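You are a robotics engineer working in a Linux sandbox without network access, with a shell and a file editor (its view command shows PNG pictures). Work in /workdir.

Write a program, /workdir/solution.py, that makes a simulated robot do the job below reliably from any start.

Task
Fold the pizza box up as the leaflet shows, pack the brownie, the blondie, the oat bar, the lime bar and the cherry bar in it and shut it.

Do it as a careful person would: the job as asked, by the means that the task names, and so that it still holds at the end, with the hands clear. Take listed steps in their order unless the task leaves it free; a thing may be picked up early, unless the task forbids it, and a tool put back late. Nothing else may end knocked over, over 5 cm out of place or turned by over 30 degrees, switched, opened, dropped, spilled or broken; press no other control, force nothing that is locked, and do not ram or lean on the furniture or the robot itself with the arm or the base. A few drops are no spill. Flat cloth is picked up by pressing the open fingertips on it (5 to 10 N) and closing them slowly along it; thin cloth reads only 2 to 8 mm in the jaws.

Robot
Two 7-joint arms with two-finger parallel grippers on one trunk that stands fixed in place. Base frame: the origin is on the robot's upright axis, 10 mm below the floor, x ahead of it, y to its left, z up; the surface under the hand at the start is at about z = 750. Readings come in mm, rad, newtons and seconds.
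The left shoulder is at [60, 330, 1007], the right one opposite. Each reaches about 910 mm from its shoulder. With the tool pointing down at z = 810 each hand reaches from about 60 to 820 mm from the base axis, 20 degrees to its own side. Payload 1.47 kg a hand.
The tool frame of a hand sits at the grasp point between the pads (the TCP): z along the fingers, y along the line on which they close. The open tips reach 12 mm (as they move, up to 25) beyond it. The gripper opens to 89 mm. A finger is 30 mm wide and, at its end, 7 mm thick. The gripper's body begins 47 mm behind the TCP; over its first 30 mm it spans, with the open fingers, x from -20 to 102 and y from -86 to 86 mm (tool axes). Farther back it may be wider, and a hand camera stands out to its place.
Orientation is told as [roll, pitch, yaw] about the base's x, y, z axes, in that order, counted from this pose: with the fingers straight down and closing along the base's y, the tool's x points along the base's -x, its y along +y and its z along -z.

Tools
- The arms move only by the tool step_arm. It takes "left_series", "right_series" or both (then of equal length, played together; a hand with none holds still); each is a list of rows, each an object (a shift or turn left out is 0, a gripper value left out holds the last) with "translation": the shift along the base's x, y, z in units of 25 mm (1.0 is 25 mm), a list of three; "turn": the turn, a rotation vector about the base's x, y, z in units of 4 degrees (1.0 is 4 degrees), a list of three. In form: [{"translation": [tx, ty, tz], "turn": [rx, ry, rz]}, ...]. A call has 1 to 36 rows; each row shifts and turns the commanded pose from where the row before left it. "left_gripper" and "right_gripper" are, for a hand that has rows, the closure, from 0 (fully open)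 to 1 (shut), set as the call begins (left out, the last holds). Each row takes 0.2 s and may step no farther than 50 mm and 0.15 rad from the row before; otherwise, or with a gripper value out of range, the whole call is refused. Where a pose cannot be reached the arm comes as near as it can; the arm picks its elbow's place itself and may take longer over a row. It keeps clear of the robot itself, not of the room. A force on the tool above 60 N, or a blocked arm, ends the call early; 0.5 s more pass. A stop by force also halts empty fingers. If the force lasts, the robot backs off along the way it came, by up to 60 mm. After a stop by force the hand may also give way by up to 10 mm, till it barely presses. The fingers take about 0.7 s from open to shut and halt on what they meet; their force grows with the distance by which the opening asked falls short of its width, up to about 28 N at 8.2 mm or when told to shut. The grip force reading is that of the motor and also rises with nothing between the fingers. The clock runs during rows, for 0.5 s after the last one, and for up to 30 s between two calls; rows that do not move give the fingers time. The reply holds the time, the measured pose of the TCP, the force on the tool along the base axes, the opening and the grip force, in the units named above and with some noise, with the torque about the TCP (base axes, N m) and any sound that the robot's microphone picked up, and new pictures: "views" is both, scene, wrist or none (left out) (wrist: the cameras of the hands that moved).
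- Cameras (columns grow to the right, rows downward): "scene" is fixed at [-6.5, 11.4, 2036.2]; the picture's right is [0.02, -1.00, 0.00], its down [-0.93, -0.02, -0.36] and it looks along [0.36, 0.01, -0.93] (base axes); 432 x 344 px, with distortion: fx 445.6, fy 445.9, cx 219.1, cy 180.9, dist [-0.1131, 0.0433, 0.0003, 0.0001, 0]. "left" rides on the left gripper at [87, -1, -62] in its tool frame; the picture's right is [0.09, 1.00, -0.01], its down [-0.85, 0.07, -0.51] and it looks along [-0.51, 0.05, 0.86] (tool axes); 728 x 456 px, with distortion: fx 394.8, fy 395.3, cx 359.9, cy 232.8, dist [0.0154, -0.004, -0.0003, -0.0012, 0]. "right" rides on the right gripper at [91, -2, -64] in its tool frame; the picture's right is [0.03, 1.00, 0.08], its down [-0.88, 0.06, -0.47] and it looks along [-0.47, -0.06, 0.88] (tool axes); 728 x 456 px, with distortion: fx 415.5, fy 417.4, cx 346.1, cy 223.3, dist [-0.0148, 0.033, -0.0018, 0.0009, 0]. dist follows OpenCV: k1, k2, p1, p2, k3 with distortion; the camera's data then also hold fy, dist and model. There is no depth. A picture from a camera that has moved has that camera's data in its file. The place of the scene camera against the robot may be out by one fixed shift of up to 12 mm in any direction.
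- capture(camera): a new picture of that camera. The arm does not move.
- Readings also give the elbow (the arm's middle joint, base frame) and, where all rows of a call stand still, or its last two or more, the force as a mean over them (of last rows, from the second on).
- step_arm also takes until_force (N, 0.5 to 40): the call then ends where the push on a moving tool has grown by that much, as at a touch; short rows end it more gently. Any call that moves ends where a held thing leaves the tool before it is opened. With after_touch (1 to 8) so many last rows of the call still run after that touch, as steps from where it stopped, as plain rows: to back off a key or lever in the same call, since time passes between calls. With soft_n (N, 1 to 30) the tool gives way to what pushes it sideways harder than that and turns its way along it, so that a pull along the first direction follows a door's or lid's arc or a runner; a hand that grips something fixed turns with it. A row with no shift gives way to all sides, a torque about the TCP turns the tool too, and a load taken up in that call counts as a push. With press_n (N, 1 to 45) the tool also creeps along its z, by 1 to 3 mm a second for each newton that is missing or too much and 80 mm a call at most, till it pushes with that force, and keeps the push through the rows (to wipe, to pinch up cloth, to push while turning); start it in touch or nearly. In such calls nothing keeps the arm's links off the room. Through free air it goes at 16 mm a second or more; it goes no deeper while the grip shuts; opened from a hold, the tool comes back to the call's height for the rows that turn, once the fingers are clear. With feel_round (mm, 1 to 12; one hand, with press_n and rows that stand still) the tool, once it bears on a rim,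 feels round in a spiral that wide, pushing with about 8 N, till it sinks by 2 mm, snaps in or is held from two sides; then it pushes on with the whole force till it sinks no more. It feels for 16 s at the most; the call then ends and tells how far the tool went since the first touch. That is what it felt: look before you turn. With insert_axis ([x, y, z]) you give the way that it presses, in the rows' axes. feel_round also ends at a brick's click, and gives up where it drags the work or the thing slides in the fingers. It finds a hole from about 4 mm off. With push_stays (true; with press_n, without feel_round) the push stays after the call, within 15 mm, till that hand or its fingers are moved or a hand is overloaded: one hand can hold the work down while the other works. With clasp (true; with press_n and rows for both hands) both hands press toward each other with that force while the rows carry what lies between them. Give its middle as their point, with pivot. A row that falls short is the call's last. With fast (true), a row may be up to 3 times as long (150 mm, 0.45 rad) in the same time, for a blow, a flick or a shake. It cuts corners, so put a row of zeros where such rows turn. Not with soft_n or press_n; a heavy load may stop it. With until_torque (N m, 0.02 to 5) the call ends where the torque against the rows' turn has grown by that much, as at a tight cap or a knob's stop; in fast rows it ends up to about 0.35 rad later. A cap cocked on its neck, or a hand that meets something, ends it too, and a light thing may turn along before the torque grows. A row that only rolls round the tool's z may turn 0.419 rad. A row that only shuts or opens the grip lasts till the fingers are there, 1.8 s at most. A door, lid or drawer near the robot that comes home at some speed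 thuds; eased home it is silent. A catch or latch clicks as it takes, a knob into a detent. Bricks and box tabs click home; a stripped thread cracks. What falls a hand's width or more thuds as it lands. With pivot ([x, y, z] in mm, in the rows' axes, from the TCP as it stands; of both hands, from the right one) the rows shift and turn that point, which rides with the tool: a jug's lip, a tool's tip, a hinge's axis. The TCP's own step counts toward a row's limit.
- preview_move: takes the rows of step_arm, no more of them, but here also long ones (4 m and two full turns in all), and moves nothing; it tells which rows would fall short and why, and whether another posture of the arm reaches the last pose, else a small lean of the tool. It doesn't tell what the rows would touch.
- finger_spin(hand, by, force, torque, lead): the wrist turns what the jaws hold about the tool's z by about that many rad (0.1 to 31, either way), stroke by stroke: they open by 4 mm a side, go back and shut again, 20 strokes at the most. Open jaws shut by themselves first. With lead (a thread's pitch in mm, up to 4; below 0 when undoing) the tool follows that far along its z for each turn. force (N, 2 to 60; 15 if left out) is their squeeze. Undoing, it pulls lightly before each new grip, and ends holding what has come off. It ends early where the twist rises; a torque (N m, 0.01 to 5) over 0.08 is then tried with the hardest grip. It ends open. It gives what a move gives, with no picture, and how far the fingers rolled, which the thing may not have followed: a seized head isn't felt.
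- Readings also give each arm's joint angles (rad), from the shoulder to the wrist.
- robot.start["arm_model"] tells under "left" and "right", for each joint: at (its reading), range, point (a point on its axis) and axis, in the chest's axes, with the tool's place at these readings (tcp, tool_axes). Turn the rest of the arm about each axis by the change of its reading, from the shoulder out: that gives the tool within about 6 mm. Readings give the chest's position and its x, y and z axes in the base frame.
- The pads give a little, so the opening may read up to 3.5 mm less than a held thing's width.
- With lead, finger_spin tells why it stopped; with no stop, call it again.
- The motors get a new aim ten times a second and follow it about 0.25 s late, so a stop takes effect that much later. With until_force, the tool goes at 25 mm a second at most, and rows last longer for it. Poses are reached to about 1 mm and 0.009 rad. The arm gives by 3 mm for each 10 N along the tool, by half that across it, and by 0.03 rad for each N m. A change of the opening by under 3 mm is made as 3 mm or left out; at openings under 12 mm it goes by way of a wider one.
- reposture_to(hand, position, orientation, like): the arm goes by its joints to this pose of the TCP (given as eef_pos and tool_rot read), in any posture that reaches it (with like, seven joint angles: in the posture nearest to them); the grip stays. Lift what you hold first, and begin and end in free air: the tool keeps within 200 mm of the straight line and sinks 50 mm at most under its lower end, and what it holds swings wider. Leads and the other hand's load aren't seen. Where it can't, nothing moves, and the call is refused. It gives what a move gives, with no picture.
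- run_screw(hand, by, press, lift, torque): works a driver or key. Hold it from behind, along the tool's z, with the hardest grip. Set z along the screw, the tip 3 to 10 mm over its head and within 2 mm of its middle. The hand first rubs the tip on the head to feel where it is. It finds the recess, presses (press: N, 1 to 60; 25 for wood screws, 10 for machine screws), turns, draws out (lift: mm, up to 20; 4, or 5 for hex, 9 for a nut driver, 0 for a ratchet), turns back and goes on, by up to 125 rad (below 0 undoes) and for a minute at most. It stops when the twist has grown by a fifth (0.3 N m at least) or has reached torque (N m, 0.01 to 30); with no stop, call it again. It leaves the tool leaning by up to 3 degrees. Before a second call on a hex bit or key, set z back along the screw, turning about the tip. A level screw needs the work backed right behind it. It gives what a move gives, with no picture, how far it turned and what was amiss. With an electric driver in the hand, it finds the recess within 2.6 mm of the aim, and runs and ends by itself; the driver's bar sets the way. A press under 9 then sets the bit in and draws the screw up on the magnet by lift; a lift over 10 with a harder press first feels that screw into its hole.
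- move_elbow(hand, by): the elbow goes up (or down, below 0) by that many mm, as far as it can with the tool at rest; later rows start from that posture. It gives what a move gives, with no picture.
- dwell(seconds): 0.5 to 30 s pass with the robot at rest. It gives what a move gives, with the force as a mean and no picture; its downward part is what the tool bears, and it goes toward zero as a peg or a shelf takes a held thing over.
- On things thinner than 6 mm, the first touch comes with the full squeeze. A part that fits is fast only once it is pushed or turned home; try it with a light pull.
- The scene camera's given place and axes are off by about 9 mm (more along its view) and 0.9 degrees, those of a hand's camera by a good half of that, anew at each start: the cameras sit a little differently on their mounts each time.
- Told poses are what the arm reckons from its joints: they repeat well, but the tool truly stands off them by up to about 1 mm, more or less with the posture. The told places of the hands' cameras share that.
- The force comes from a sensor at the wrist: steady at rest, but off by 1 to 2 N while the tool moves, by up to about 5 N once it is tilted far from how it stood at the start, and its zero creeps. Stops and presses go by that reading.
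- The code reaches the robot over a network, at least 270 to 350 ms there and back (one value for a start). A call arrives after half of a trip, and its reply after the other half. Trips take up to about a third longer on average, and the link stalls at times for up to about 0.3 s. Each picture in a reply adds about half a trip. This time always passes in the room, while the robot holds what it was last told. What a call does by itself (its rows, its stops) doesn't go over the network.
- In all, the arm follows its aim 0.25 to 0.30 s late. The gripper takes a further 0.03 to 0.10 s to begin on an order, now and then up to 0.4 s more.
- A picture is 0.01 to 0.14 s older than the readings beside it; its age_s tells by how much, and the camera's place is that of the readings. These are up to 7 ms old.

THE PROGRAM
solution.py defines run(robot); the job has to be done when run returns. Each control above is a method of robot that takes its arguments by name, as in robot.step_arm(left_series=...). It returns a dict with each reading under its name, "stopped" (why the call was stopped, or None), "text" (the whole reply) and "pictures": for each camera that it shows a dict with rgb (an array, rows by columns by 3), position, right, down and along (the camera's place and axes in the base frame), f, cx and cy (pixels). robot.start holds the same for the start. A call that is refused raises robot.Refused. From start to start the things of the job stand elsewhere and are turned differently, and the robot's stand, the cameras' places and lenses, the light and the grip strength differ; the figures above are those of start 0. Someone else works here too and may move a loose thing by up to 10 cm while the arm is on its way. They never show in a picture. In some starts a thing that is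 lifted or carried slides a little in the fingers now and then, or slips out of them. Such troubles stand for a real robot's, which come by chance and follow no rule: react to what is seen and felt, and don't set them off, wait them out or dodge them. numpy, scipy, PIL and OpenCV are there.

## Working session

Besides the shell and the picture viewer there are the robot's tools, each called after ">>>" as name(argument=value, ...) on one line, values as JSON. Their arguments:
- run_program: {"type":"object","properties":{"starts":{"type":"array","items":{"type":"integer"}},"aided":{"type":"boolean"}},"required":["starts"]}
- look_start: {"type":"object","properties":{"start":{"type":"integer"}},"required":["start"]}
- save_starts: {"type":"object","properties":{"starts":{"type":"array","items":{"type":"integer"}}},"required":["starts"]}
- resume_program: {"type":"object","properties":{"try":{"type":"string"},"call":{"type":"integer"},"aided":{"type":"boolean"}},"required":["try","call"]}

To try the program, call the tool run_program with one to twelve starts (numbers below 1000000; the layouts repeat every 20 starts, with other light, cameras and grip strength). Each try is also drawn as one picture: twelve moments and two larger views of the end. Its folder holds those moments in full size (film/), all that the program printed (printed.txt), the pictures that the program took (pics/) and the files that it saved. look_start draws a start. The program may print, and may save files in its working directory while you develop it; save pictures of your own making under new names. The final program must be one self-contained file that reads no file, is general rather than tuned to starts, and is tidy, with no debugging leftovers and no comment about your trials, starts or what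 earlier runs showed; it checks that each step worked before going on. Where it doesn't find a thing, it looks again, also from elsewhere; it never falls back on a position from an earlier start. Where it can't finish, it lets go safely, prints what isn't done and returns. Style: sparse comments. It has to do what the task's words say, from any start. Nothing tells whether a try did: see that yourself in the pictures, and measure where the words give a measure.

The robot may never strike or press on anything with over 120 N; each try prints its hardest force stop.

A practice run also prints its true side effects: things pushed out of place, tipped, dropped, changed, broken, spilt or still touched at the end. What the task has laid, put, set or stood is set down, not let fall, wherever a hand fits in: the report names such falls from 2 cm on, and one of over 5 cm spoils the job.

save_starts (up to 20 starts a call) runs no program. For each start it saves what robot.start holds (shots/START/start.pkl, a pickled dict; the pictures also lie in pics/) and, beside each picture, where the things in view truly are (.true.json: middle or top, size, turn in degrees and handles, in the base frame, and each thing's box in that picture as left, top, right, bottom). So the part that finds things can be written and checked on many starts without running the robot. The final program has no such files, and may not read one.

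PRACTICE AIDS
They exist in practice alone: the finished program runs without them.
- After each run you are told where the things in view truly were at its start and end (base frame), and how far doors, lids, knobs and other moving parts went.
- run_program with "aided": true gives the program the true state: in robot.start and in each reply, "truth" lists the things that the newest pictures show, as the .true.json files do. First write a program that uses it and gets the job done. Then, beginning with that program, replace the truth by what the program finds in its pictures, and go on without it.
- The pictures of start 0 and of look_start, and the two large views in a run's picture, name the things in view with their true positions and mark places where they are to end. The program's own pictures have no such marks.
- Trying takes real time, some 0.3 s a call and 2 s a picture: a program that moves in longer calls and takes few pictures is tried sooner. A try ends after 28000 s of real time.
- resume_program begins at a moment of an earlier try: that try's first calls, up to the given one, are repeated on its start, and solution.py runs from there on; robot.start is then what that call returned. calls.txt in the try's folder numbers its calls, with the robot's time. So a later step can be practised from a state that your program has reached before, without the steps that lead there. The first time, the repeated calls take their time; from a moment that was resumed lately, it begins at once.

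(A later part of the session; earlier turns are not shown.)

>>> run_program(starts=[21], aided=true)

```text
start 21: the program ran to its end; ended at 156 s after 86 calls; force stops 0; side effects: none; picture: runs/076_start21/film.png
truly, at the start (base frame, mm): pizza box middle [460.0, -171.0, 744.0], turned 29.0 degrees; brownie middle [628.0, -67.0, 766.0], turned 58.0 degrees; pizza box inside top [459.0, -169.0, 745.0], turned 29.0 degrees; blondie middle [602.0, 72.0, 765.0], turned 26.0 degrees; oat bar middle [655.0, -141.0, 765.0], turned 152.0 degrees; lime bar middle [612.0, 2.0, 766.0], turned 169.0 degrees; cherry bar middle [575.0, 146.0, 766.0], turned 109.0 degrees; pizza box right lid wing middle [438.0, 79.0, 744.0], turned to 0.0 degrees (shut 90.0, open 0.0); pizza box lid flap middle [300.0, 121.0, 744.0], turned to 0.0 degrees (shut 90.0, open 0.0); pizza box lid middle [351.0, 28.0, 744.0], turned to 0.0 degrees (shut 90.0, open 0.0); pizza box left side middle [362.0, -224.0, 744.0], turned to 0.0 degrees (shut 90.0, open 0.0); pizza box back wall middle [404.0, -69.0, 744.0], turned to -0.0 degrees (shut 90.0, open 0.0); pizza box right back ear middle [501.0, -17.0, 744.0], turned to 0.0 degrees (shut 90.0, open 0.0); pizza box front wall middle [515.0, -272.0, 744.0], turned to -0.0 degrees (shut 90.0, open 0.0); pizza box left back ear middle [307.0, -123.0, 744.0], turned to 0.0 degrees (shut 90.0, open 0.0); pizza box left front ear middle [419.0, -327.0, 744.0], turned to -0.0 degrees (shut 90.0, open 0.0)
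truly, at the end (base frame, mm): pizza box middle [402.0, -91.0, 744.0], turned 5.0 degrees; brownie middle [628.0, -67.0, 766.0], turned 58.0 degrees; pizza box inside top [402.0, -90.0, 746.0], turned 5.0 degrees; blondie middle [602.0, 72.0, 765.0], turned 26.0 degrees; oat bar middle [655.0, -141.0, 765.0], turned 152.0 degrees; lime bar middle [612.0, 2.0, 766.0], turned 169.0 degrees; cherry bar middle [575.0, 146.0, 766.0], turned 109.0 degrees; pizza box left side middle [292.0, -100.0, 744.0], turned to 0.5 degrees (shut 90.0, open 0.0); pizza box right side middle [512.0, -83.0, 744.0], turned to 0.0 degrees (shut 90.0, open 0.0); pizza box back wall middle [393.0, 24.0, 744.0], turned to -0.0 degrees (shut 90.0, open 0.0); pizza box left front ear middle [301.0, -217.0, 744.0], turned to 0.0 degrees (shut 90.0, open 0.0); pizza box front wall middle [411.0, -207.0, 744.0], turned to 0.3 degrees (shut 90.0, open 0.0); pizza box right back ear middle [503.0, 32.0, 744.0], turned to 0.1 degrees (shut 90.0, open 0.0); pizza box left back ear middle [283.0, 15.0, 744.0], turned to 0.0 degrees (shut 90.0, open 0.0); pizza box right front ear middle [522.0, -200.0, 744.0], turned to 0.0 degrees (shut 90.0, open 0.0); pizza box wall top middle [413.0, -234.0, 744.0], turned to 0.1 degrees (shut 90.0, open 0.0)
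truly, parts that move: pizza box right lid wing turns from 90 (shut) to 0 (open) degrees: 0 at the start, 0 to 0 on the way, 0 at the end; pizza box lid flap turns from 90 (shut) to 0 (open) degrees: 0 at the start, 0 to 0 on the way, -0 at the end; pizza box lid turns from 90 (shut) to 0 (open) degrees: 0 at the start, 0 to 0.1 on the way, 0 at the end; pizza box left side turns from 90 (shut) to 0 (open) degrees: 0 at the start, 0 to 0.5 on the way, 0.5 at the end; pizza box back wall turns from 90 (shut) to 0 (open) degrees: -0 at the start, -0 to -0 on the way, -0 at the end; pizza box right back ear turns from 90 (shut) to 0 (open) degrees: 0 at the start, 0 to 0.1 on the way, 0.1 at the end; pizza box front wall turns from 90 (shut) to 0 (open) degrees: -0 at the start, -0 to 0.4 on the way, 0.3 at the end; pizza box left back ear turns from 90 (shut) to 0 (open) degrees: 0 at the start, 0 to 0 on the way, 0 at the end
survey
  err [-0.6  0.5  0.8] ('left', 'right', 'scene') slab [612.4   8.2 754.8] [ 73.3 408.2   0. ] 0.83 edge 231.0 6.0 leaflet 728.4009843707535 5.0
slide_blank
  L4 t=53 ok 0.85 moved 1.4 err [0.3 1.7] 0.2 
  L5 t=71 ok 0.85 moved 1.4 err [0.1 1.9] 0.4 
fold_sides
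  L6 t=78 ok 0.83 moved 2.7 err [-0.5 -0.1] 0.1 
  pry [-127.9    2.4   30.8] F[0 0 0] [55.5  1.6  4.4] F[ 4  1 41]  
  L7 t=102 ok 0.85 moved 9.6 err [-0.5 -0.2] -0.1 
  L8 t=105 ok 0.83 moved 0.3 err [-0.6 -0.1] -0.1 
  pry [-127.4    2.7   29.5] F[0 0 0] [55.   2.1  4.4] F[ 4  1 40]  
  L9 t=129 ok 0.85 moved 9.1 err [ 0.4 -0.1] 0.0 
  L10 t=132 ok 0.84 moved 1.5 err [-0.9  0.2] 0.1 
  pry [-126.2    1.9   30.6] F[0 0 0] [55.4  1.1  4.6] F[ 4  0 41]  
FAILED Failure('a panel does not come up off the table') [('dev_run', 1226), ('fold_sides', 844), ('pry', 804)] []
  failed
```

```bash
cd /workdir && ls dev && wc -l dev/*.py
```

```text
aid.py
bars.py
base.py
core.py
dbg.py
exp.py
fitk.py
fold.py
lab.py
mk.sh
mka.sh
model.py
mont.py
mounts.pkl
old_fold.py
pack.py
rect.py
scene.py
see.py
shots.py
slabs.pkl
spot.py
st.py
view.py
   71 dev/aid.py
   92 dev/bars.py
   88 dev/base.py
  168 dev/core.py
   40 dev/dbg.py
   46 dev/exp.py
   23 dev/fitk.py
  296 dev/fold.py
   30 dev/lab.py
   70 dev/model.py
   17 dev/mont.py
  150 dev/old_fold.py
  130 dev/pack.py
    6 dev/rect.py
  107 dev/scene.py
   86 dev/see.py
   17 dev/shots.py
   60 dev/spot.py
    7 dev/st.py
  125 dev/view.py
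 1629 total
```

```bash
cd /workdir && cat dev/core.py dev/model.py
```

```text
from functools import lru_cache
from itertools import product

import cv2
import numpy as np
from scipy.optimize import least_squares
from scipy.spatial.transform import Rotation

HANDS = ('left', 'right')
DOWN = np.diag([-1.0, 1.0, -1.0])
FULL_OPEN = 88.8
JOINT_GIVE = np.array([0.56, 0.95, 1.57, 1.41, 0.75, 1.03, 1.0]) * 1e-6  # rad per N mm


def vec(*a):
    return np.array(a, float)


def sind(a):
    return np.sin(np.radians(a))


def cosd(a):
    return np.cos(np.radians(a))


def turn(v):
    """Rotation matrix of a rotation vector in degrees."""
    return cv2.Rodrigues(np.radians(np.asarray(v, float)))[0]


def wrap(a, period=360.0):
    return (a + period / 2) % period - period / 2


# A pose is [x, y, z, lean_x, lean_y, yaw]: the TCP, where the tool's top leans to, and its unwrapped yaw.
def axes_of(pose):
    return turn([-pose[4], pose[3], 0]) @ turn([0, 0, pose[5]]) @ DOWN


def tip_reach(opening):
    return np.sqrt(55.0 ** 2 - (opening / 2 - 8.9) ** 2) - 30.1


class Failure(Exception):
    pass


class Frame:
    """Table frame at a thing; with mirror -1 its y axis is flipped."""

    def __init__(self, x, y, z, yaw, mirror=1):
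        self.origin, self.yaw, self.mirror = vec(x, y, z), yaw, mirror
        self.axes = turn([0, 0, yaw]) @ np.diag([1.0, mirror, 1.0])

    def world(self, p):
        return np.asarray(p, float) @ self.axes.T + self.origin

    def local(self, p):
        return (np.asarray(p, float) - self.origin) @ self.axes

    def pose(self, p, yaw=0.0, lean=(0, 0), off=(0, 0), opening=0.0):
        """Pose that puts a fingertip point at p; off is that point's offset, in this frame, for an upright tool."""
        lean = self.axes[:2, :2] @ lean
        arm = turn([-lean[1], lean[0], 0]) @ self.axes @ vec(*off, -tip_reach(opening))
        return vec(*(self.world(p) - arm), *lean, self.yaw + self.mirror * yaw)


class Arms:
    def __init__(self, robot):
        self.robot = robot
        self.last = robot.start
        self.aim = {h: self.measured(h) for h in HANDS}

    def measured(self, hand):
        m = Rotation.from_euler('xyz', self.last[hand + '_tool_rot']).as_matrix()
        up = m[:, 2]
        lean = up[:2] / max(np.hypot(*up[:2]), 1e-9) * np.degrees(np.arctan2(np.hypot(*up[:2]), up[2]))
        flat = turn([lean[1], -lean[0], 0]) @ m
        middle = 140 if hand == 'left' else -140
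        yaw = middle + wrap(np.degrees(np.arctan2(flat[1, 0], flat[0, 0])) - middle)
        return vec(*self.last[hand + '_eef_pos'], *lean, yaw)

    def force(self, hand):
        return vec(*self.last[hand + '_wrist_force'])

    def opening(self, hand):
        return self.last[hand + '_opening']

    def tip(self, hand):
        pose = self.measured(hand)
        return pose[:3] + axes_of(pose)[:, 2] * tip_reach(self.opening(hand))

    def give(self, hand, force):
        """How far a force on the fingertips moves the hand off its aim, as a pose difference."""
        model = self.robot.start['arm_model'][hand]
        spin, shift, points, axes = np.eye(3), np.zeros(3), [], []
        for point, axis, at, now in zip(model['point'], model['axis'], model['at'], self.last[hand + '_joint angles']):
            points.append(spin @ point + shift)
            axes.append(spin @ axis)
            joint = turn(axes[-1] * np.degrees(now - at))
            spin, shift = joint @ spin, joint @ (shift - points[-1]) + points[-1]
        jacobian = np.hstack([np.cross(axes, spin @ model['tcp'] + shift - points), axes]).T
        load = np.r_[force, np.cross(axes_of(self.aim[hand])[:, 2] * 22, force)]
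        d = jacobian @ (JOINT_GIVE * (load @ jacobian)) + load * vec(0.18, 0.18, 0.24, 3e-5, 3e-5, 3e-5)
        return vec(*d[:3], *np.degrees([d[4], -d[3], d[5]]))

    def play(self, paths, openings=None, touch=False, **options):
        """Runs equally long lists of poses, one row each. Tells whether a wanted touch ended them."""
        count = len(next(iter(paths.values())))
        for first in range(0, count, 36):
            args = dict(options)
            for hand, path in paths.items():
                rows = []
                for pose in path[first:first + 36]:
                    spin = Rotation.from_matrix(axes_of(pose) @ axes_of(self.aim[hand]).T).as_rotvec(degrees=True)
                    rows.append({'translation': ((pose[:3] - self.aim[hand][:3]) / 25).tolist(),
                                 'turn': (spin / 4).tolist()})
                    self.aim[hand] = pose
                args[hand + '_series'] = rows
                if openings and openings.get(hand) is not None:
                    args[hand + '_gripper'] = float(np.clip(1 - openings[hand] / FULL_OPEN, 0, 1))
            self.last = self.robot.step_arm(**args)
            short = [h for h in paths if h + ' hand out of reach' in self.last['text']]
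            self.aim.update({h: self.measured(h) for h in (HANDS if self.last['stopped'] else short)})
            if touch and self.last['stopped']:
                return True
            if self.last['stopped'] or short:
                raise Failure(self.last['stopped'] or 'a pose is out of reach')
        return False

    def move(self, hand, *poses, opening=None, **options):
        return self.both(*[{hand: pose} for pose in poses], openings={hand: opening}, **options)

    def grip(self, hand, opening):
        self.move(hand, self.aim[hand], opening=opening)
        return self.last[hand + '_grasp_force']

    def settle(self, *hands):
        """Takes the free hands' small offsets from their aims out of the moves that follow."""
        self.aim.update({hand: self.measured(hand) for hand in hands})

    def both(self, *stations, step=40.0, openings=None, **options):
        """Moves both hands in step through stations, each a dict of poses."""
        paths, here = {h: [] for h in stations[0]}, dict(self.aim)
        for station in stations:
            d = {h: station[h] - here[h] for h in paths}
            n = max(1, *(int(np.ceil(max(np.linalg.norm(v[:3]) / step, np.linalg.norm(v[3:]) / 7.5))) for v in d.values()))
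            for h in paths:
                paths[h] += [here[h] + d[h] * i / n for i in range(1, n + 1)]
            here = station
        return self.play(paths, openings, **options)

    def azimuth(self, hand, p):
        d = p[:2] - self.shoulder(hand)
        return np.degrees(np.arctan2(d[1], d[0]))

    def shoulder(self, hand):
        return vec(*self.robot.start['arm_model'][hand]['point'][0][:2]) + self.last['chest position'][:2]

    def reposture(self, hand, pose):
        """Goes to pose with the elbow up, in the upright plane through shoulder and hand."""
        s, azimuth = (-1 if hand == 'left' else 1), self.azimuth(hand, pose)
        like = [s * np.radians(azimuth), 0, 0, 1.9, 0, 1.2, np.radians(s * (azimuth - pose[5])) - np.pi]
        angles = Rotation.from_matrix(axes_of(pose) @ DOWN).as_euler('xyz')
        self.last = self.robot.reposture_to(hand=hand, position=pose[:3].tolist(), orientation=angles.tolist(),
                                            like=[float(q) for q in like])
        self.aim[hand] = pose


# The box's frame: x away from the robot, y toward the lid, z up from the table. Outlines are those of the flat blank.
CARD = 3.0
SIDE_X, FLOOR_Y, EAR_Y, WALL = 86.5, 91.5, 88.0, 48.0
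TOP_Y, INNER_Y, LID_Y, FLAP_Y, WING_X = -139.5, -146.2, 139.7, 313.0, 81.7


def both_halves(half):
    return half + [(-x, y) for x, y in half[::-1]]


def panels():
    """name: (parent, a point of the hinge, the way from it into the panel, outline)"""
    result = {
        'floor': (None, (0, 0), (0, 1), both_halves([(SIDE_X, -FLOOR_Y), (SIDE_X, FLOOR_Y)])),
        'front': ('floor', (0, -FLOOR_Y), (0, -1), both_halves([(88, TOP_Y), (88, -98), (SIDE_X, -FLOOR_Y)])),
        'top': ('front', (0, TOP_Y), (0, -1), both_halves([(83.5, INNER_Y), (83.5, TOP_Y)])),
        'inner': ('top', (0, INNER_Y), (0, -1),
                  both_halves([(30, -192), (32, -195), (63, -195), (65, -192), (81, -192), (83.5, INNER_Y)])),
        'back': ('floor', (0, FLOOR_Y), (0, 1), both_halves([(SIDE_X, FLOOR_Y), (SIDE_X, LID_Y)])),
        'lid': ('back', (0, LID_Y), (0, 1), both_halves([(WING_X, LID_Y), (WING_X, FLAP_Y)])),
        'flap': ('lid', (0, FLAP_Y), (0, 1), both_halves([(76.3, FLAP_Y), (65, 351.5)]))}
    for s, at in ((-1, 'near'), (1, 'far')):
        for name, parent, hinge, way, outline in (
                ('side', 'floor', (SIDE_X, 0), (1, 0), [(SIDE_X, -EAR_Y), (134.5, -EAR_Y), (134.5, EAR_Y), (SIDE_X, EAR_Y)]),
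                ('front ear', at + ' side', (0, -EAR_Y), (0, -1),
                 [(90, -147.7), (122.5, -147.7), (132.5, -128), (132.5, -EAR_Y), (90, -EAR_Y)]),
                ('back ear', at + ' side', (0, EAR_Y), (0, 1),
                 [(90, EAR_Y), (132.5, EAR_Y), (132.5, 123.2), (122.5, 143.3), (90, 143.3)]),
                ('wing', 'lid', (WING_X, 0), (1, 0),
                 [(WING_X, 146.3), (89.5, 148), (96, 152), (105.5, 161.8), (113.5, 174), (121.4, 189.5), (121.4, 290),
                  (WING_X, 305.5)])):
            result[f'{at} {name}'] = (parent, (s * hinge[0], hinge[1]), (s * way[0], way[1]),
                                      [(s * x, y) for x, y in outline[::s]])
    return result


PANELS = panels()


def rim(outline, spacing):
    """Points along a counterclockwise outline and the outward directions there."""
    points, outward = [], []
    for a, b in zip(outline, np.roll(outline, -1, 0)):
        length = np.linalg.norm(b - a)
        count = int(round(length / spacing))
        points += [a + (b - a) * (i + 0.5) / count for i in range(count)]
        outward += [vec(b[1] - a[1], a[0] - b[0]) / length] * count
    return np.reshape(points, (-1, 2)), np.reshape(outward, (-1, 2))


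@lru_cache(64)
def folded(*folds):
    """For each panel the rotation and shift from the flat blank to its place at these (panel, angle) folds."""
    folds, places = dict(folds), {None: (np.eye(3), np.zeros(3))}
    for name, (parent, hinge, way, _) in PANELS.items():
        spin, shift = places[parent]
        bend, hinge = turn(vec(way[1], -way[0], 0) * folds.get(name, 0)), vec(*hinge, CARD / 2)
        places[name] = (spin @ bend, spin @ (hinge - bend @ hinge) + shift)
    return [np.array([places[name][i] for name in PANELS]) for i in (0, 1)]


def lifted(points, z):
    points = np.asarray(points, float)
    return np.concatenate([points, np.full_like(points[..., :1], z)], -1)


def unit(v):
    return v / np.maximum(np.linalg.norm(v, axis=-1, keepdims=True), 1e-9)
```

```bash
cd /workdir && cat dev/fold.py
```

```text
SIDES = (('near', -1), ('far', 1))


def both_of(part):
    return [f'{at} {part}' for at, _ in SIDES]


class Finger:
    """Poses for a shut hand that works with its fingers' narrow side, on a line out from a hinge of the box."""

    def __init__(self, job, hand, hinge, out, yaw, length=0.0, aside=(0, 0)):
        self.job, self.hand, self.length, self.yaw = job, hand, length, yaw
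        self.hinge, self.out, self.aside = vec(*hinge), vec(*out), vec(*aside)

    def at(self, distance, z, lean=0.0, push=(0, 0)):
        """The tip's inner edge so far out from the hinge; push is the force inward and downward."""
        box = self.job.box
        pose = box.pose((*(self.hinge + self.out * distance), z), self.yaw, self.out * lean + self.aside, -15 * self.out)
        give = self.job.arms.give(self.hand, box.axes @ vec(*self.out * push[0], push[1]))
        return pose - give * 35 / max(35, np.linalg.norm(give[:3]))

    def beside(self, z):
        return self.at(self.length + 5, z)

    def on_edge(self, angle, force, down=0.0):
        """Presses the panel's cut edge toward the hinge, so that friction carries it up to this angle."""
        c, s, lift = cosd(angle), sind(angle), 5 * min(1, angle / 9)
        return self.at(self.length * c + 1.5 * s, 1.5 + self.length * s - 1.5 * c, -2,
                       (force * c + lift * s, force * s - lift * c + down))

    def on_face(self, angle, down=0.0):
        """Pushes the raised panel from outside."""
        c, s, radius = cosd(angle), sind(angle), self.length - 9.5
        if angle >= 90:
            return self.at(radius * c, 1.5 + radius * s, min((angle - 90) / 5, 8), (0, down))
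        below, lean, push = (np.interp(angle, (12, 30, 50, 80), v) for v in ((7, 9, 12, 12), (3, 8, 6, 0), (12, 10, 5, 4)))
        return self.at(self.length * c + 1.5 * s, np.clip(self.length * s - below, 2.5, radius), lean, (push, 0))

    def sweep(self, start, end):
        return [self.on_face(t) for t in (12, 20, 30, 40, 50, 60, *range(75, 180, 15)) if start <= t <= end]

    def push(self):
        """The force with which the hand pushes inward and downward."""
        force = self.job.arms.force(self.hand) @ self.job.box.axes
        return vec(force[:2] @ self.out, force[2])


class Folding(Scene):
    def across(self, x, y, length=0.0):
        return Finger(self, self.front, (-x, y), (-1, 0), 0, length), Finger(self, self.rear, (x, y), (1, 0), 180, length)

    def from_front(self, y, length=0.0):
        return Finger(self, self.front, (0, y), (0, -1), -270, length)

    def from_rear(self, y, length=0.0):
        return Finger(self, self.rear, (0, y), (0, 1), 270, length)

    def together(self, fingers, poses, **options):
        paths = {finger.hand: poses(finger) for finger in fingers}
        return self.arms.both(*[dict(zip(paths, station)) for station in zip(*paths.values())], **options)

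    def hover(self, *fingers):
        self.approach(lambda: {finger.hand: finger.beside(90) for finger in fingers})

    def lower(self, *fingers):
        """Brings the fingertips down beside the panels' edges."""
        self.together(fingers, lambda finger: [finger.beside(70), finger.beside(42)], step=20)
        self.together(fingers, lambda finger: [finger.beside(7)], until_force=6)
        self.arms.settle(*[finger.hand for finger in fingers])

    def press(self, finger, force, lean=10):
        z = CARD + 30 * sind(lean)
        self.arms.move(finger.hand, finger.at(0, 90, lean), finger.at(0, 60, lean))
        self.arms.move(finger.hand, finger.at(0, z + 7, lean), step=12)
        self.arms.move(finger.hand, finger.at(0, z, lean, (0, force)), step=5)

    def pry(self, panel, holder, angle=40, force=30):
        """Lifts a flat panel by its edge till a finger fits under it. The holder stays down."""
        a = self.arms
        for _ in range(3):
            self.hover(panel, holder)
            self.press(holder, 48)
            self.lower(panel)
            a.move(panel.hand, panel.at(panel.length + 4, -1, -2), *[panel.on_edge(0, f, 3) for f in (0, 8, force)],
                   *[panel.on_edge(t, force) for t in range(0, angle + 1, 4)], step=6)
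            carried = panel.push()[0] > 3
            self.note('pry')
            a.move(panel.hand, *[panel.on_edge(angle, 0.7 * force)] * 6, panel.on_edge(angle, 9),
                   panel.at(panel.length, panel.length * sind(angle) - 5), panel.beside(14), step=8)
            if carried:
                return
            self.lift(*HANDS)
            force += 4
        raise Failure('a panel does not come up off the table')

    def lift(self, *hands, z=90):
        a = self.arms
        here = {hand: a.measured(hand) for hand in hands}
        a.both(here, {hand: here[hand] + vec(0, 0, max(0, z - self.box.local(a.tip(hand))[2]), 0, 0, 0) for hand in hands})
        a.settle(*hands)

    def stations(self, front, rear):
        return {self.front: self.box.pose(front[:3], front[3]), self.rear: self.box.pose(rear[:3], rear[3])}

    def slide_blank(self, attempt):
        """Takes the blank between the fingertips by its ends and slides it to where there is room to fold it."""
        a = self.arms
        ends = (Finger(self, self.front, (0, -192), (0, -1), -90), Finger(self, self.rear, (0, 351.5), (0, 1), 90))
        goal = work_place(self.box, self.edge, self.busy, [a.shoulder(self.front), a.shoulder(self.rear)])
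        a.both(self.stations((0, -90, 170, -90), (0, 250, 170, 90)))
        for _ in range(4):
            self.hover(*ends)
            start = self.box
            if apart(start, goal) < 7:
                return
            self.lower(*ends)
            self.together(ends, lambda end: [end.at(4, 0.4, -2), end.at(0, 0.4, -2, (5, 0))], step=3)
            path = []
            for k in np.linspace(0, 1, int(apart(start, goal) / 20) + 2)[1:]:
                self.box = Frame(*(start.origin + k * (goal.origin - start.origin)), start.yaw + k * (goal.yaw - start.yaw),
                                 start.mirror)
                path.append({end.hand: end.at(0, 0.4, -2, (5, 0)) for end in ends})
            if a.both(*path, touch=True, until_force=14):
                self.box = start
                self.lift(*HANDS)
            else:
                self.together(ends, lambda end: [end.at(4, 1), end.at(5, 30)], step=8)
        raise Failure('the blank does not follow the fingers')

    def fold_sides(self, attempt):
        a, sides = self.arms, self.across(SIDE_X, 0, WALL)
        a.both(self.stations((-120, -110, 150, 0), (120, 170, 150, 180)))
        for side, holder, name in zip(sides, self.across(35, 0)[::-1], both_of('side')):
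            self.pry(side, holder)
            a.move(side.hand, side.at(WALL + 4, 2.5, 3), *side.sweep(12, 90))
            self.note('side up')
            a.move(side.hand, side.on_face(60), side.beside(40))
            self.lift(*HANDS)
            self.folds[name] = 45
        self.hover(*sides)
        self.together(sides, lambda side: [side.beside(z) for z in (60, 40, 20, 8)] + side.sweep(30, 135))
        for side, s in zip(sides, (-1, 1)):
            side.hinge[1], side.aside[1] = 40 * s, 6 * s
        self.together(sides, lambda side: [side.at(-39.5, 37, 6)] + [
            side.at(WALL * cosd(t) - 5, 3.5 + WALL * sind(t), 6, (0, f)) for t, f in ((150, 15), (163, 24))], step=6)
        self.robot.dwell(seconds=3)
        self.note('sides flat')
        self.together(sides, lambda side: [side.at(d, z, 6) for d, z in ((-39.5, 37), (-16, 50), (9, 60), (19, 110))], step=12)
        self.folds.update(dict.fromkeys(both_of('side'), 97))
        self.folds.update(dict.fromkeys(both_of('front ear') + both_of('back ear'), -35))
        self.locate(*self.folds)

    def turn_ear(self, hand, end, s):
        def pose(angle, z=20):
            normal = vec(s * cosd(angle), end * sind(angle))
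            p = vec(s * SIDE_X, end * EAR_Y) + 38 * vec(-s * sind(angle), end * cosd(angle))
            return self.box.pose((*(p + normal * (1.5 + np.abs(normal) @ (15, 6))), z), 180 * end)

        a = self.arms
        a.move(hand, pose(-75, 75))
        a.move(hand, pose(-75), step=14)
        a.move(hand, *[pose(t) for t in range(-60, 121, 15)], pose(135, 15), pose(150, 10), pose(163, 9), *[pose(172, 9)] * 7)
        self.note('ear flat')
        a.move(hand, pose(160, 10), pose(140, 15), pose(120), pose(100), pose(80), pose(60), pose(60, 75))

    def fold_ears(self, attempt):
        self.approach(lambda: self.stations((-130, -120, 110, -180), (60, 200, 110, 270)), *self.folds)
        for hand, holder, end, part in ((self.front, self.from_rear(170), -1, 'front ear'),
                                        (self.rear, self.from_front(-140), 1, 'back ear')):
            self.press(holder, 25)
            self.lift(hand)
            for at, s in SIDES:
                self.turn_ear(hand, end, s)
                self.folds[f'{at} {part}'] = 95
        self.lift(self.front)
        self.approach(lambda: self.stations((0, -110, 130, -270), (0, 130, 130, 270)), *self.folds)

    def square_sides(self):
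        for _, s in SIDES[::-1]:
            self.arms.move(self.front, *[self.box.pose((s * x, -60, z), -270, off=(-6 * s, 0)) for x, z in (
                (108, 75), (108, 34), (92, 34), (86, 34), (86, 34), (100, 34), (100, 75))], step=20)
        self.folds.update(dict.fromkeys(both_of('side'), 92))

    def raise_front(self, attempt):
        a, wall = self.arms, self.from_front(TOP_Y, 53)
        self.press(self.from_rear(35), 40)
        self.square_sides()
        self.lift(self.rear)
        self.pry(wall, self.from_rear(35), 44, 22)
        a.move(self.front, wall.at(59, 5, 8), step=10)
        self.note('pried')
        a.move(self.front, *[wall.at(92 * cosd(t) - WALL, 80 * sind(t), min(4 + t, 15))
                             for t in (4, 10, 16, 22, 30, 40, 50, 60, 70, 80, 90)], step=10)
        self.note('raised')

    def roll_inner_wall(self, attempt):
        a, hand = self.arms, self.front
        outside, inside = (Finger(self, hand, (0, 0), (0, s), -270) for s in (-1, 1))
        a.move(hand, outside.at(80, 72, 8), outside.at(72, 65, 6), outside.at(60, 62, 8), inside.at(-76, 57, -8), step=4)
        self.note('over')
        a.move(hand, *[inside.at(y, z, 0, (0, f)) for y, z, f in (
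            (-76, 53, 8), (-75, 49, 10), (-74, 44, 8), (-70, 34, 6), (-65, 20, 3), (-62, 8, 2))],
            inside.at(-58, 3, -2, (0, 3)), step=3)
        self.note('low')
        a.move(hand, *[inside.at(y, z, -1, (f, 0)) for y, z, f in (
            (-66, 3, 6), (-69, 3.5, 12), (-73, 4, 15), (-77, 4, 17), (-80, 4, 18), (-83.3, 4, 19), (-83.3, 4, 24))], step=1.5)
        self.note('home')
        a.move(hand, inside.at(-65, 8), inside.at(-40, 12), inside.at(-40, 80), step=10)
        self.folds.update(front=90, top=75, inner=105)
        self.approach(lambda: {hand: self.box.pose((0, -87, 90), -270)}, 'front')
        top = Finger(self, hand, (0, -102), (0, 1), -270)
        a.move(hand, top.at(0, 58), step=15)
        a.move(hand, top.at(0, 52, 0, (0, 10)), top.at(0, 51, 0, (0, 30)), step=2)
        self.note('latched')
        self.lift(*HANDS)
        self.folds.update(front=90, top=90, inner=90)
        self.approach(lambda: self.stations((0, -110, 130, -270), (0, 130, 130, 270)), 'front')

    def crease_wings(self, attempt):
        self.arms.both(self.stations((-140, -40, 150, 0), (140, 240, 150, 180)))
        for wing, holder, name in zip(self.across(WING_X, 240, 40), self.across(35, 240)[::-1], both_of('wing')):
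            self.pry(wing, holder, 44)
            self.lift(*HANDS)
            self.folds[name] = 20

    def raise_back(self, attempt):
        a, flap, lid = self.arms, self.from_rear(FLAP_Y, 39), self.from_rear(FLOOR_Y)
        a.both(self.stations((-100, 100, 120, -90), (100, 370, 120, 270)))
        self.pry(flap, self.from_front(225), 44)
        a.move(self.rear, flap.at(46, 4, 8), step=10)
        self.note('under')
        self.lift(self.front)
        self.press(self.from_front(-30), 20, 6)
        a.move(self.rear, *[lid.at(250 * cosd(t), 238 * sind(t), min(8 + 2 * t, 22))
                            for t in (1, 3, 6, 10, 15, *range(20, 91, 10), 99)], step=15)
        self.note('back')
        a.move(self.rear, *[lid.at(250 * cosd(t), 238 * sind(t), 22) for t in (85, 70, 55, 45)], lid.at(240, 170, 10),
               lid.at(295, 170, 10), step=25)
        self.lift(self.front)
        self.folds.update(back=31, flap=25)
        self.locate('back', 'flap')

    def fold_lid_parts(self, attempt):
        a, lid = self.arms, self.from_front(FLOOR_Y)

        def on_lid(t):
            return lid.at(2 * sind(t) - 100 * cosd(t), 1.5 + 100 * sind(t) + 7 * cosd(t), 12)

        a.move(self.front, *[on_lid(t) for t in (65, 50, 40, 30, 20, 10, 5)], step=10)
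        a.move(self.front, lid.at(-100, 9.2, 12, (0, 20)), step=5)
        self.note('lid flat', True)
        wings = [Finger(self, self.rear, (s * WING_X, 275), (s, 0), 180, 40, (0, 12)) for s in (1, -1)]
        for part, most in zip([self.from_rear(FLAP_Y, 39)] + wings, (138, 172, 172)):
            a.move(self.rear, *[part.at(47, z) for z in (75, 40, 20, 10, 3)], *part.sweep(12, most), *[part.on_face(most, 4)] * 10)
            self.note('part flat')
            a.move(self.rear, *part.sweep(60, most - 10)[::-1], part.at(30, 75))
        a.move(self.rear, self.box.pose((0, 385, 75), 270))
        self.note('parts', True)
        a.move(self.front, *[on_lid(t) for t in (0, 10, 20, 30, 40, 50, 65)], lid.at(30, 120, 12), step=15)
        self.folds.update(dict.fromkeys(both_of('wing'), 96), back=25, flap=77)
        a.move(self.rear, self.box.pose((0, 385, 220), 270))
        self.approach(lambda: self.stations((0, -40, 200, -270), (0, 300, 280, 270)), 'back', 'flap', *both_of('wing'))

    def shut_lid(self, attempt):
        """One hand swings the lid over while the other stands on the front wall and guides the flap in."""
        a, lid = self.arms, self.from_rear(FLOOR_Y)
        guide = self.from_front(-81)

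        def behind(back, fold, radius=156, down=0):
            t = back + fold
            lean = np.interp(t, (90, 150), (22, 6))
            along = max(t, 90 - lean)
            p = (48.2 * vec(cosd(back), sind(back)) + (radius + 18) * vec(cosd(t), sind(t))
                 + 1.5 * vec(sind(t), 1 - cosd(t)) - 18 * vec(cosd(along), sind(along)))
            return lid.at(*p, lean, (0, down))

        a.both(self.stations((0, -110, 220, -270), (0, 300, 280, 270)), openings=dict.fromkeys(HANDS, 0))
        self.approach(lambda: {self.front: guide.at(0, 110, 18), self.rear: lid.at(280, 200, 10)}, 'back')
        a.move(self.front, guide.at(0, 60, 18), step=15)
        a.settle(self.front)
        a.move(self.front, guide.at(0, 55, 18, (0, 10)), step=4)
        a.move(self.rear, lid.at(275, 45, 20), behind(15, 0), step=20)
        a.move(self.rear, behind(22, 0), behind(30, 6), *[behind(b, 12) for b in (40, 50, 60, 70, 80, 89)], behind(90, 22), step=15)
        a.move(self.rear, *[behind(90, t, 60 / sind(t)) for t in (25, 30, 40, 50, 60)], step=5, until_force=15)
        self.note('lid 60')
        a.move(self.rear, *[behind(90, t, 68, 4) for t in (70, 76, 82)], step=3, until_force=18)
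        self.note('lid 82')
        a.move(self.front, guide.at(4, 62, 18), guide.at(120, 90, 18))
        a.move(self.rear, behind(90, 90, 72, 5), step=2)
        self.robot.dwell(seconds=4)
        self.note('lid 90')
        a.move(self.rear, behind(90, 80, 72), behind(90, 30, 100), step=6)
        self.folds.update(dict.fromkeys(['back', 'lid', 'flap'] + both_of('wing'), 90))
        self.approach(lambda: self.stations((-110, -110, 150, 0), (110, 140, 150, 180)), 'lid')
```

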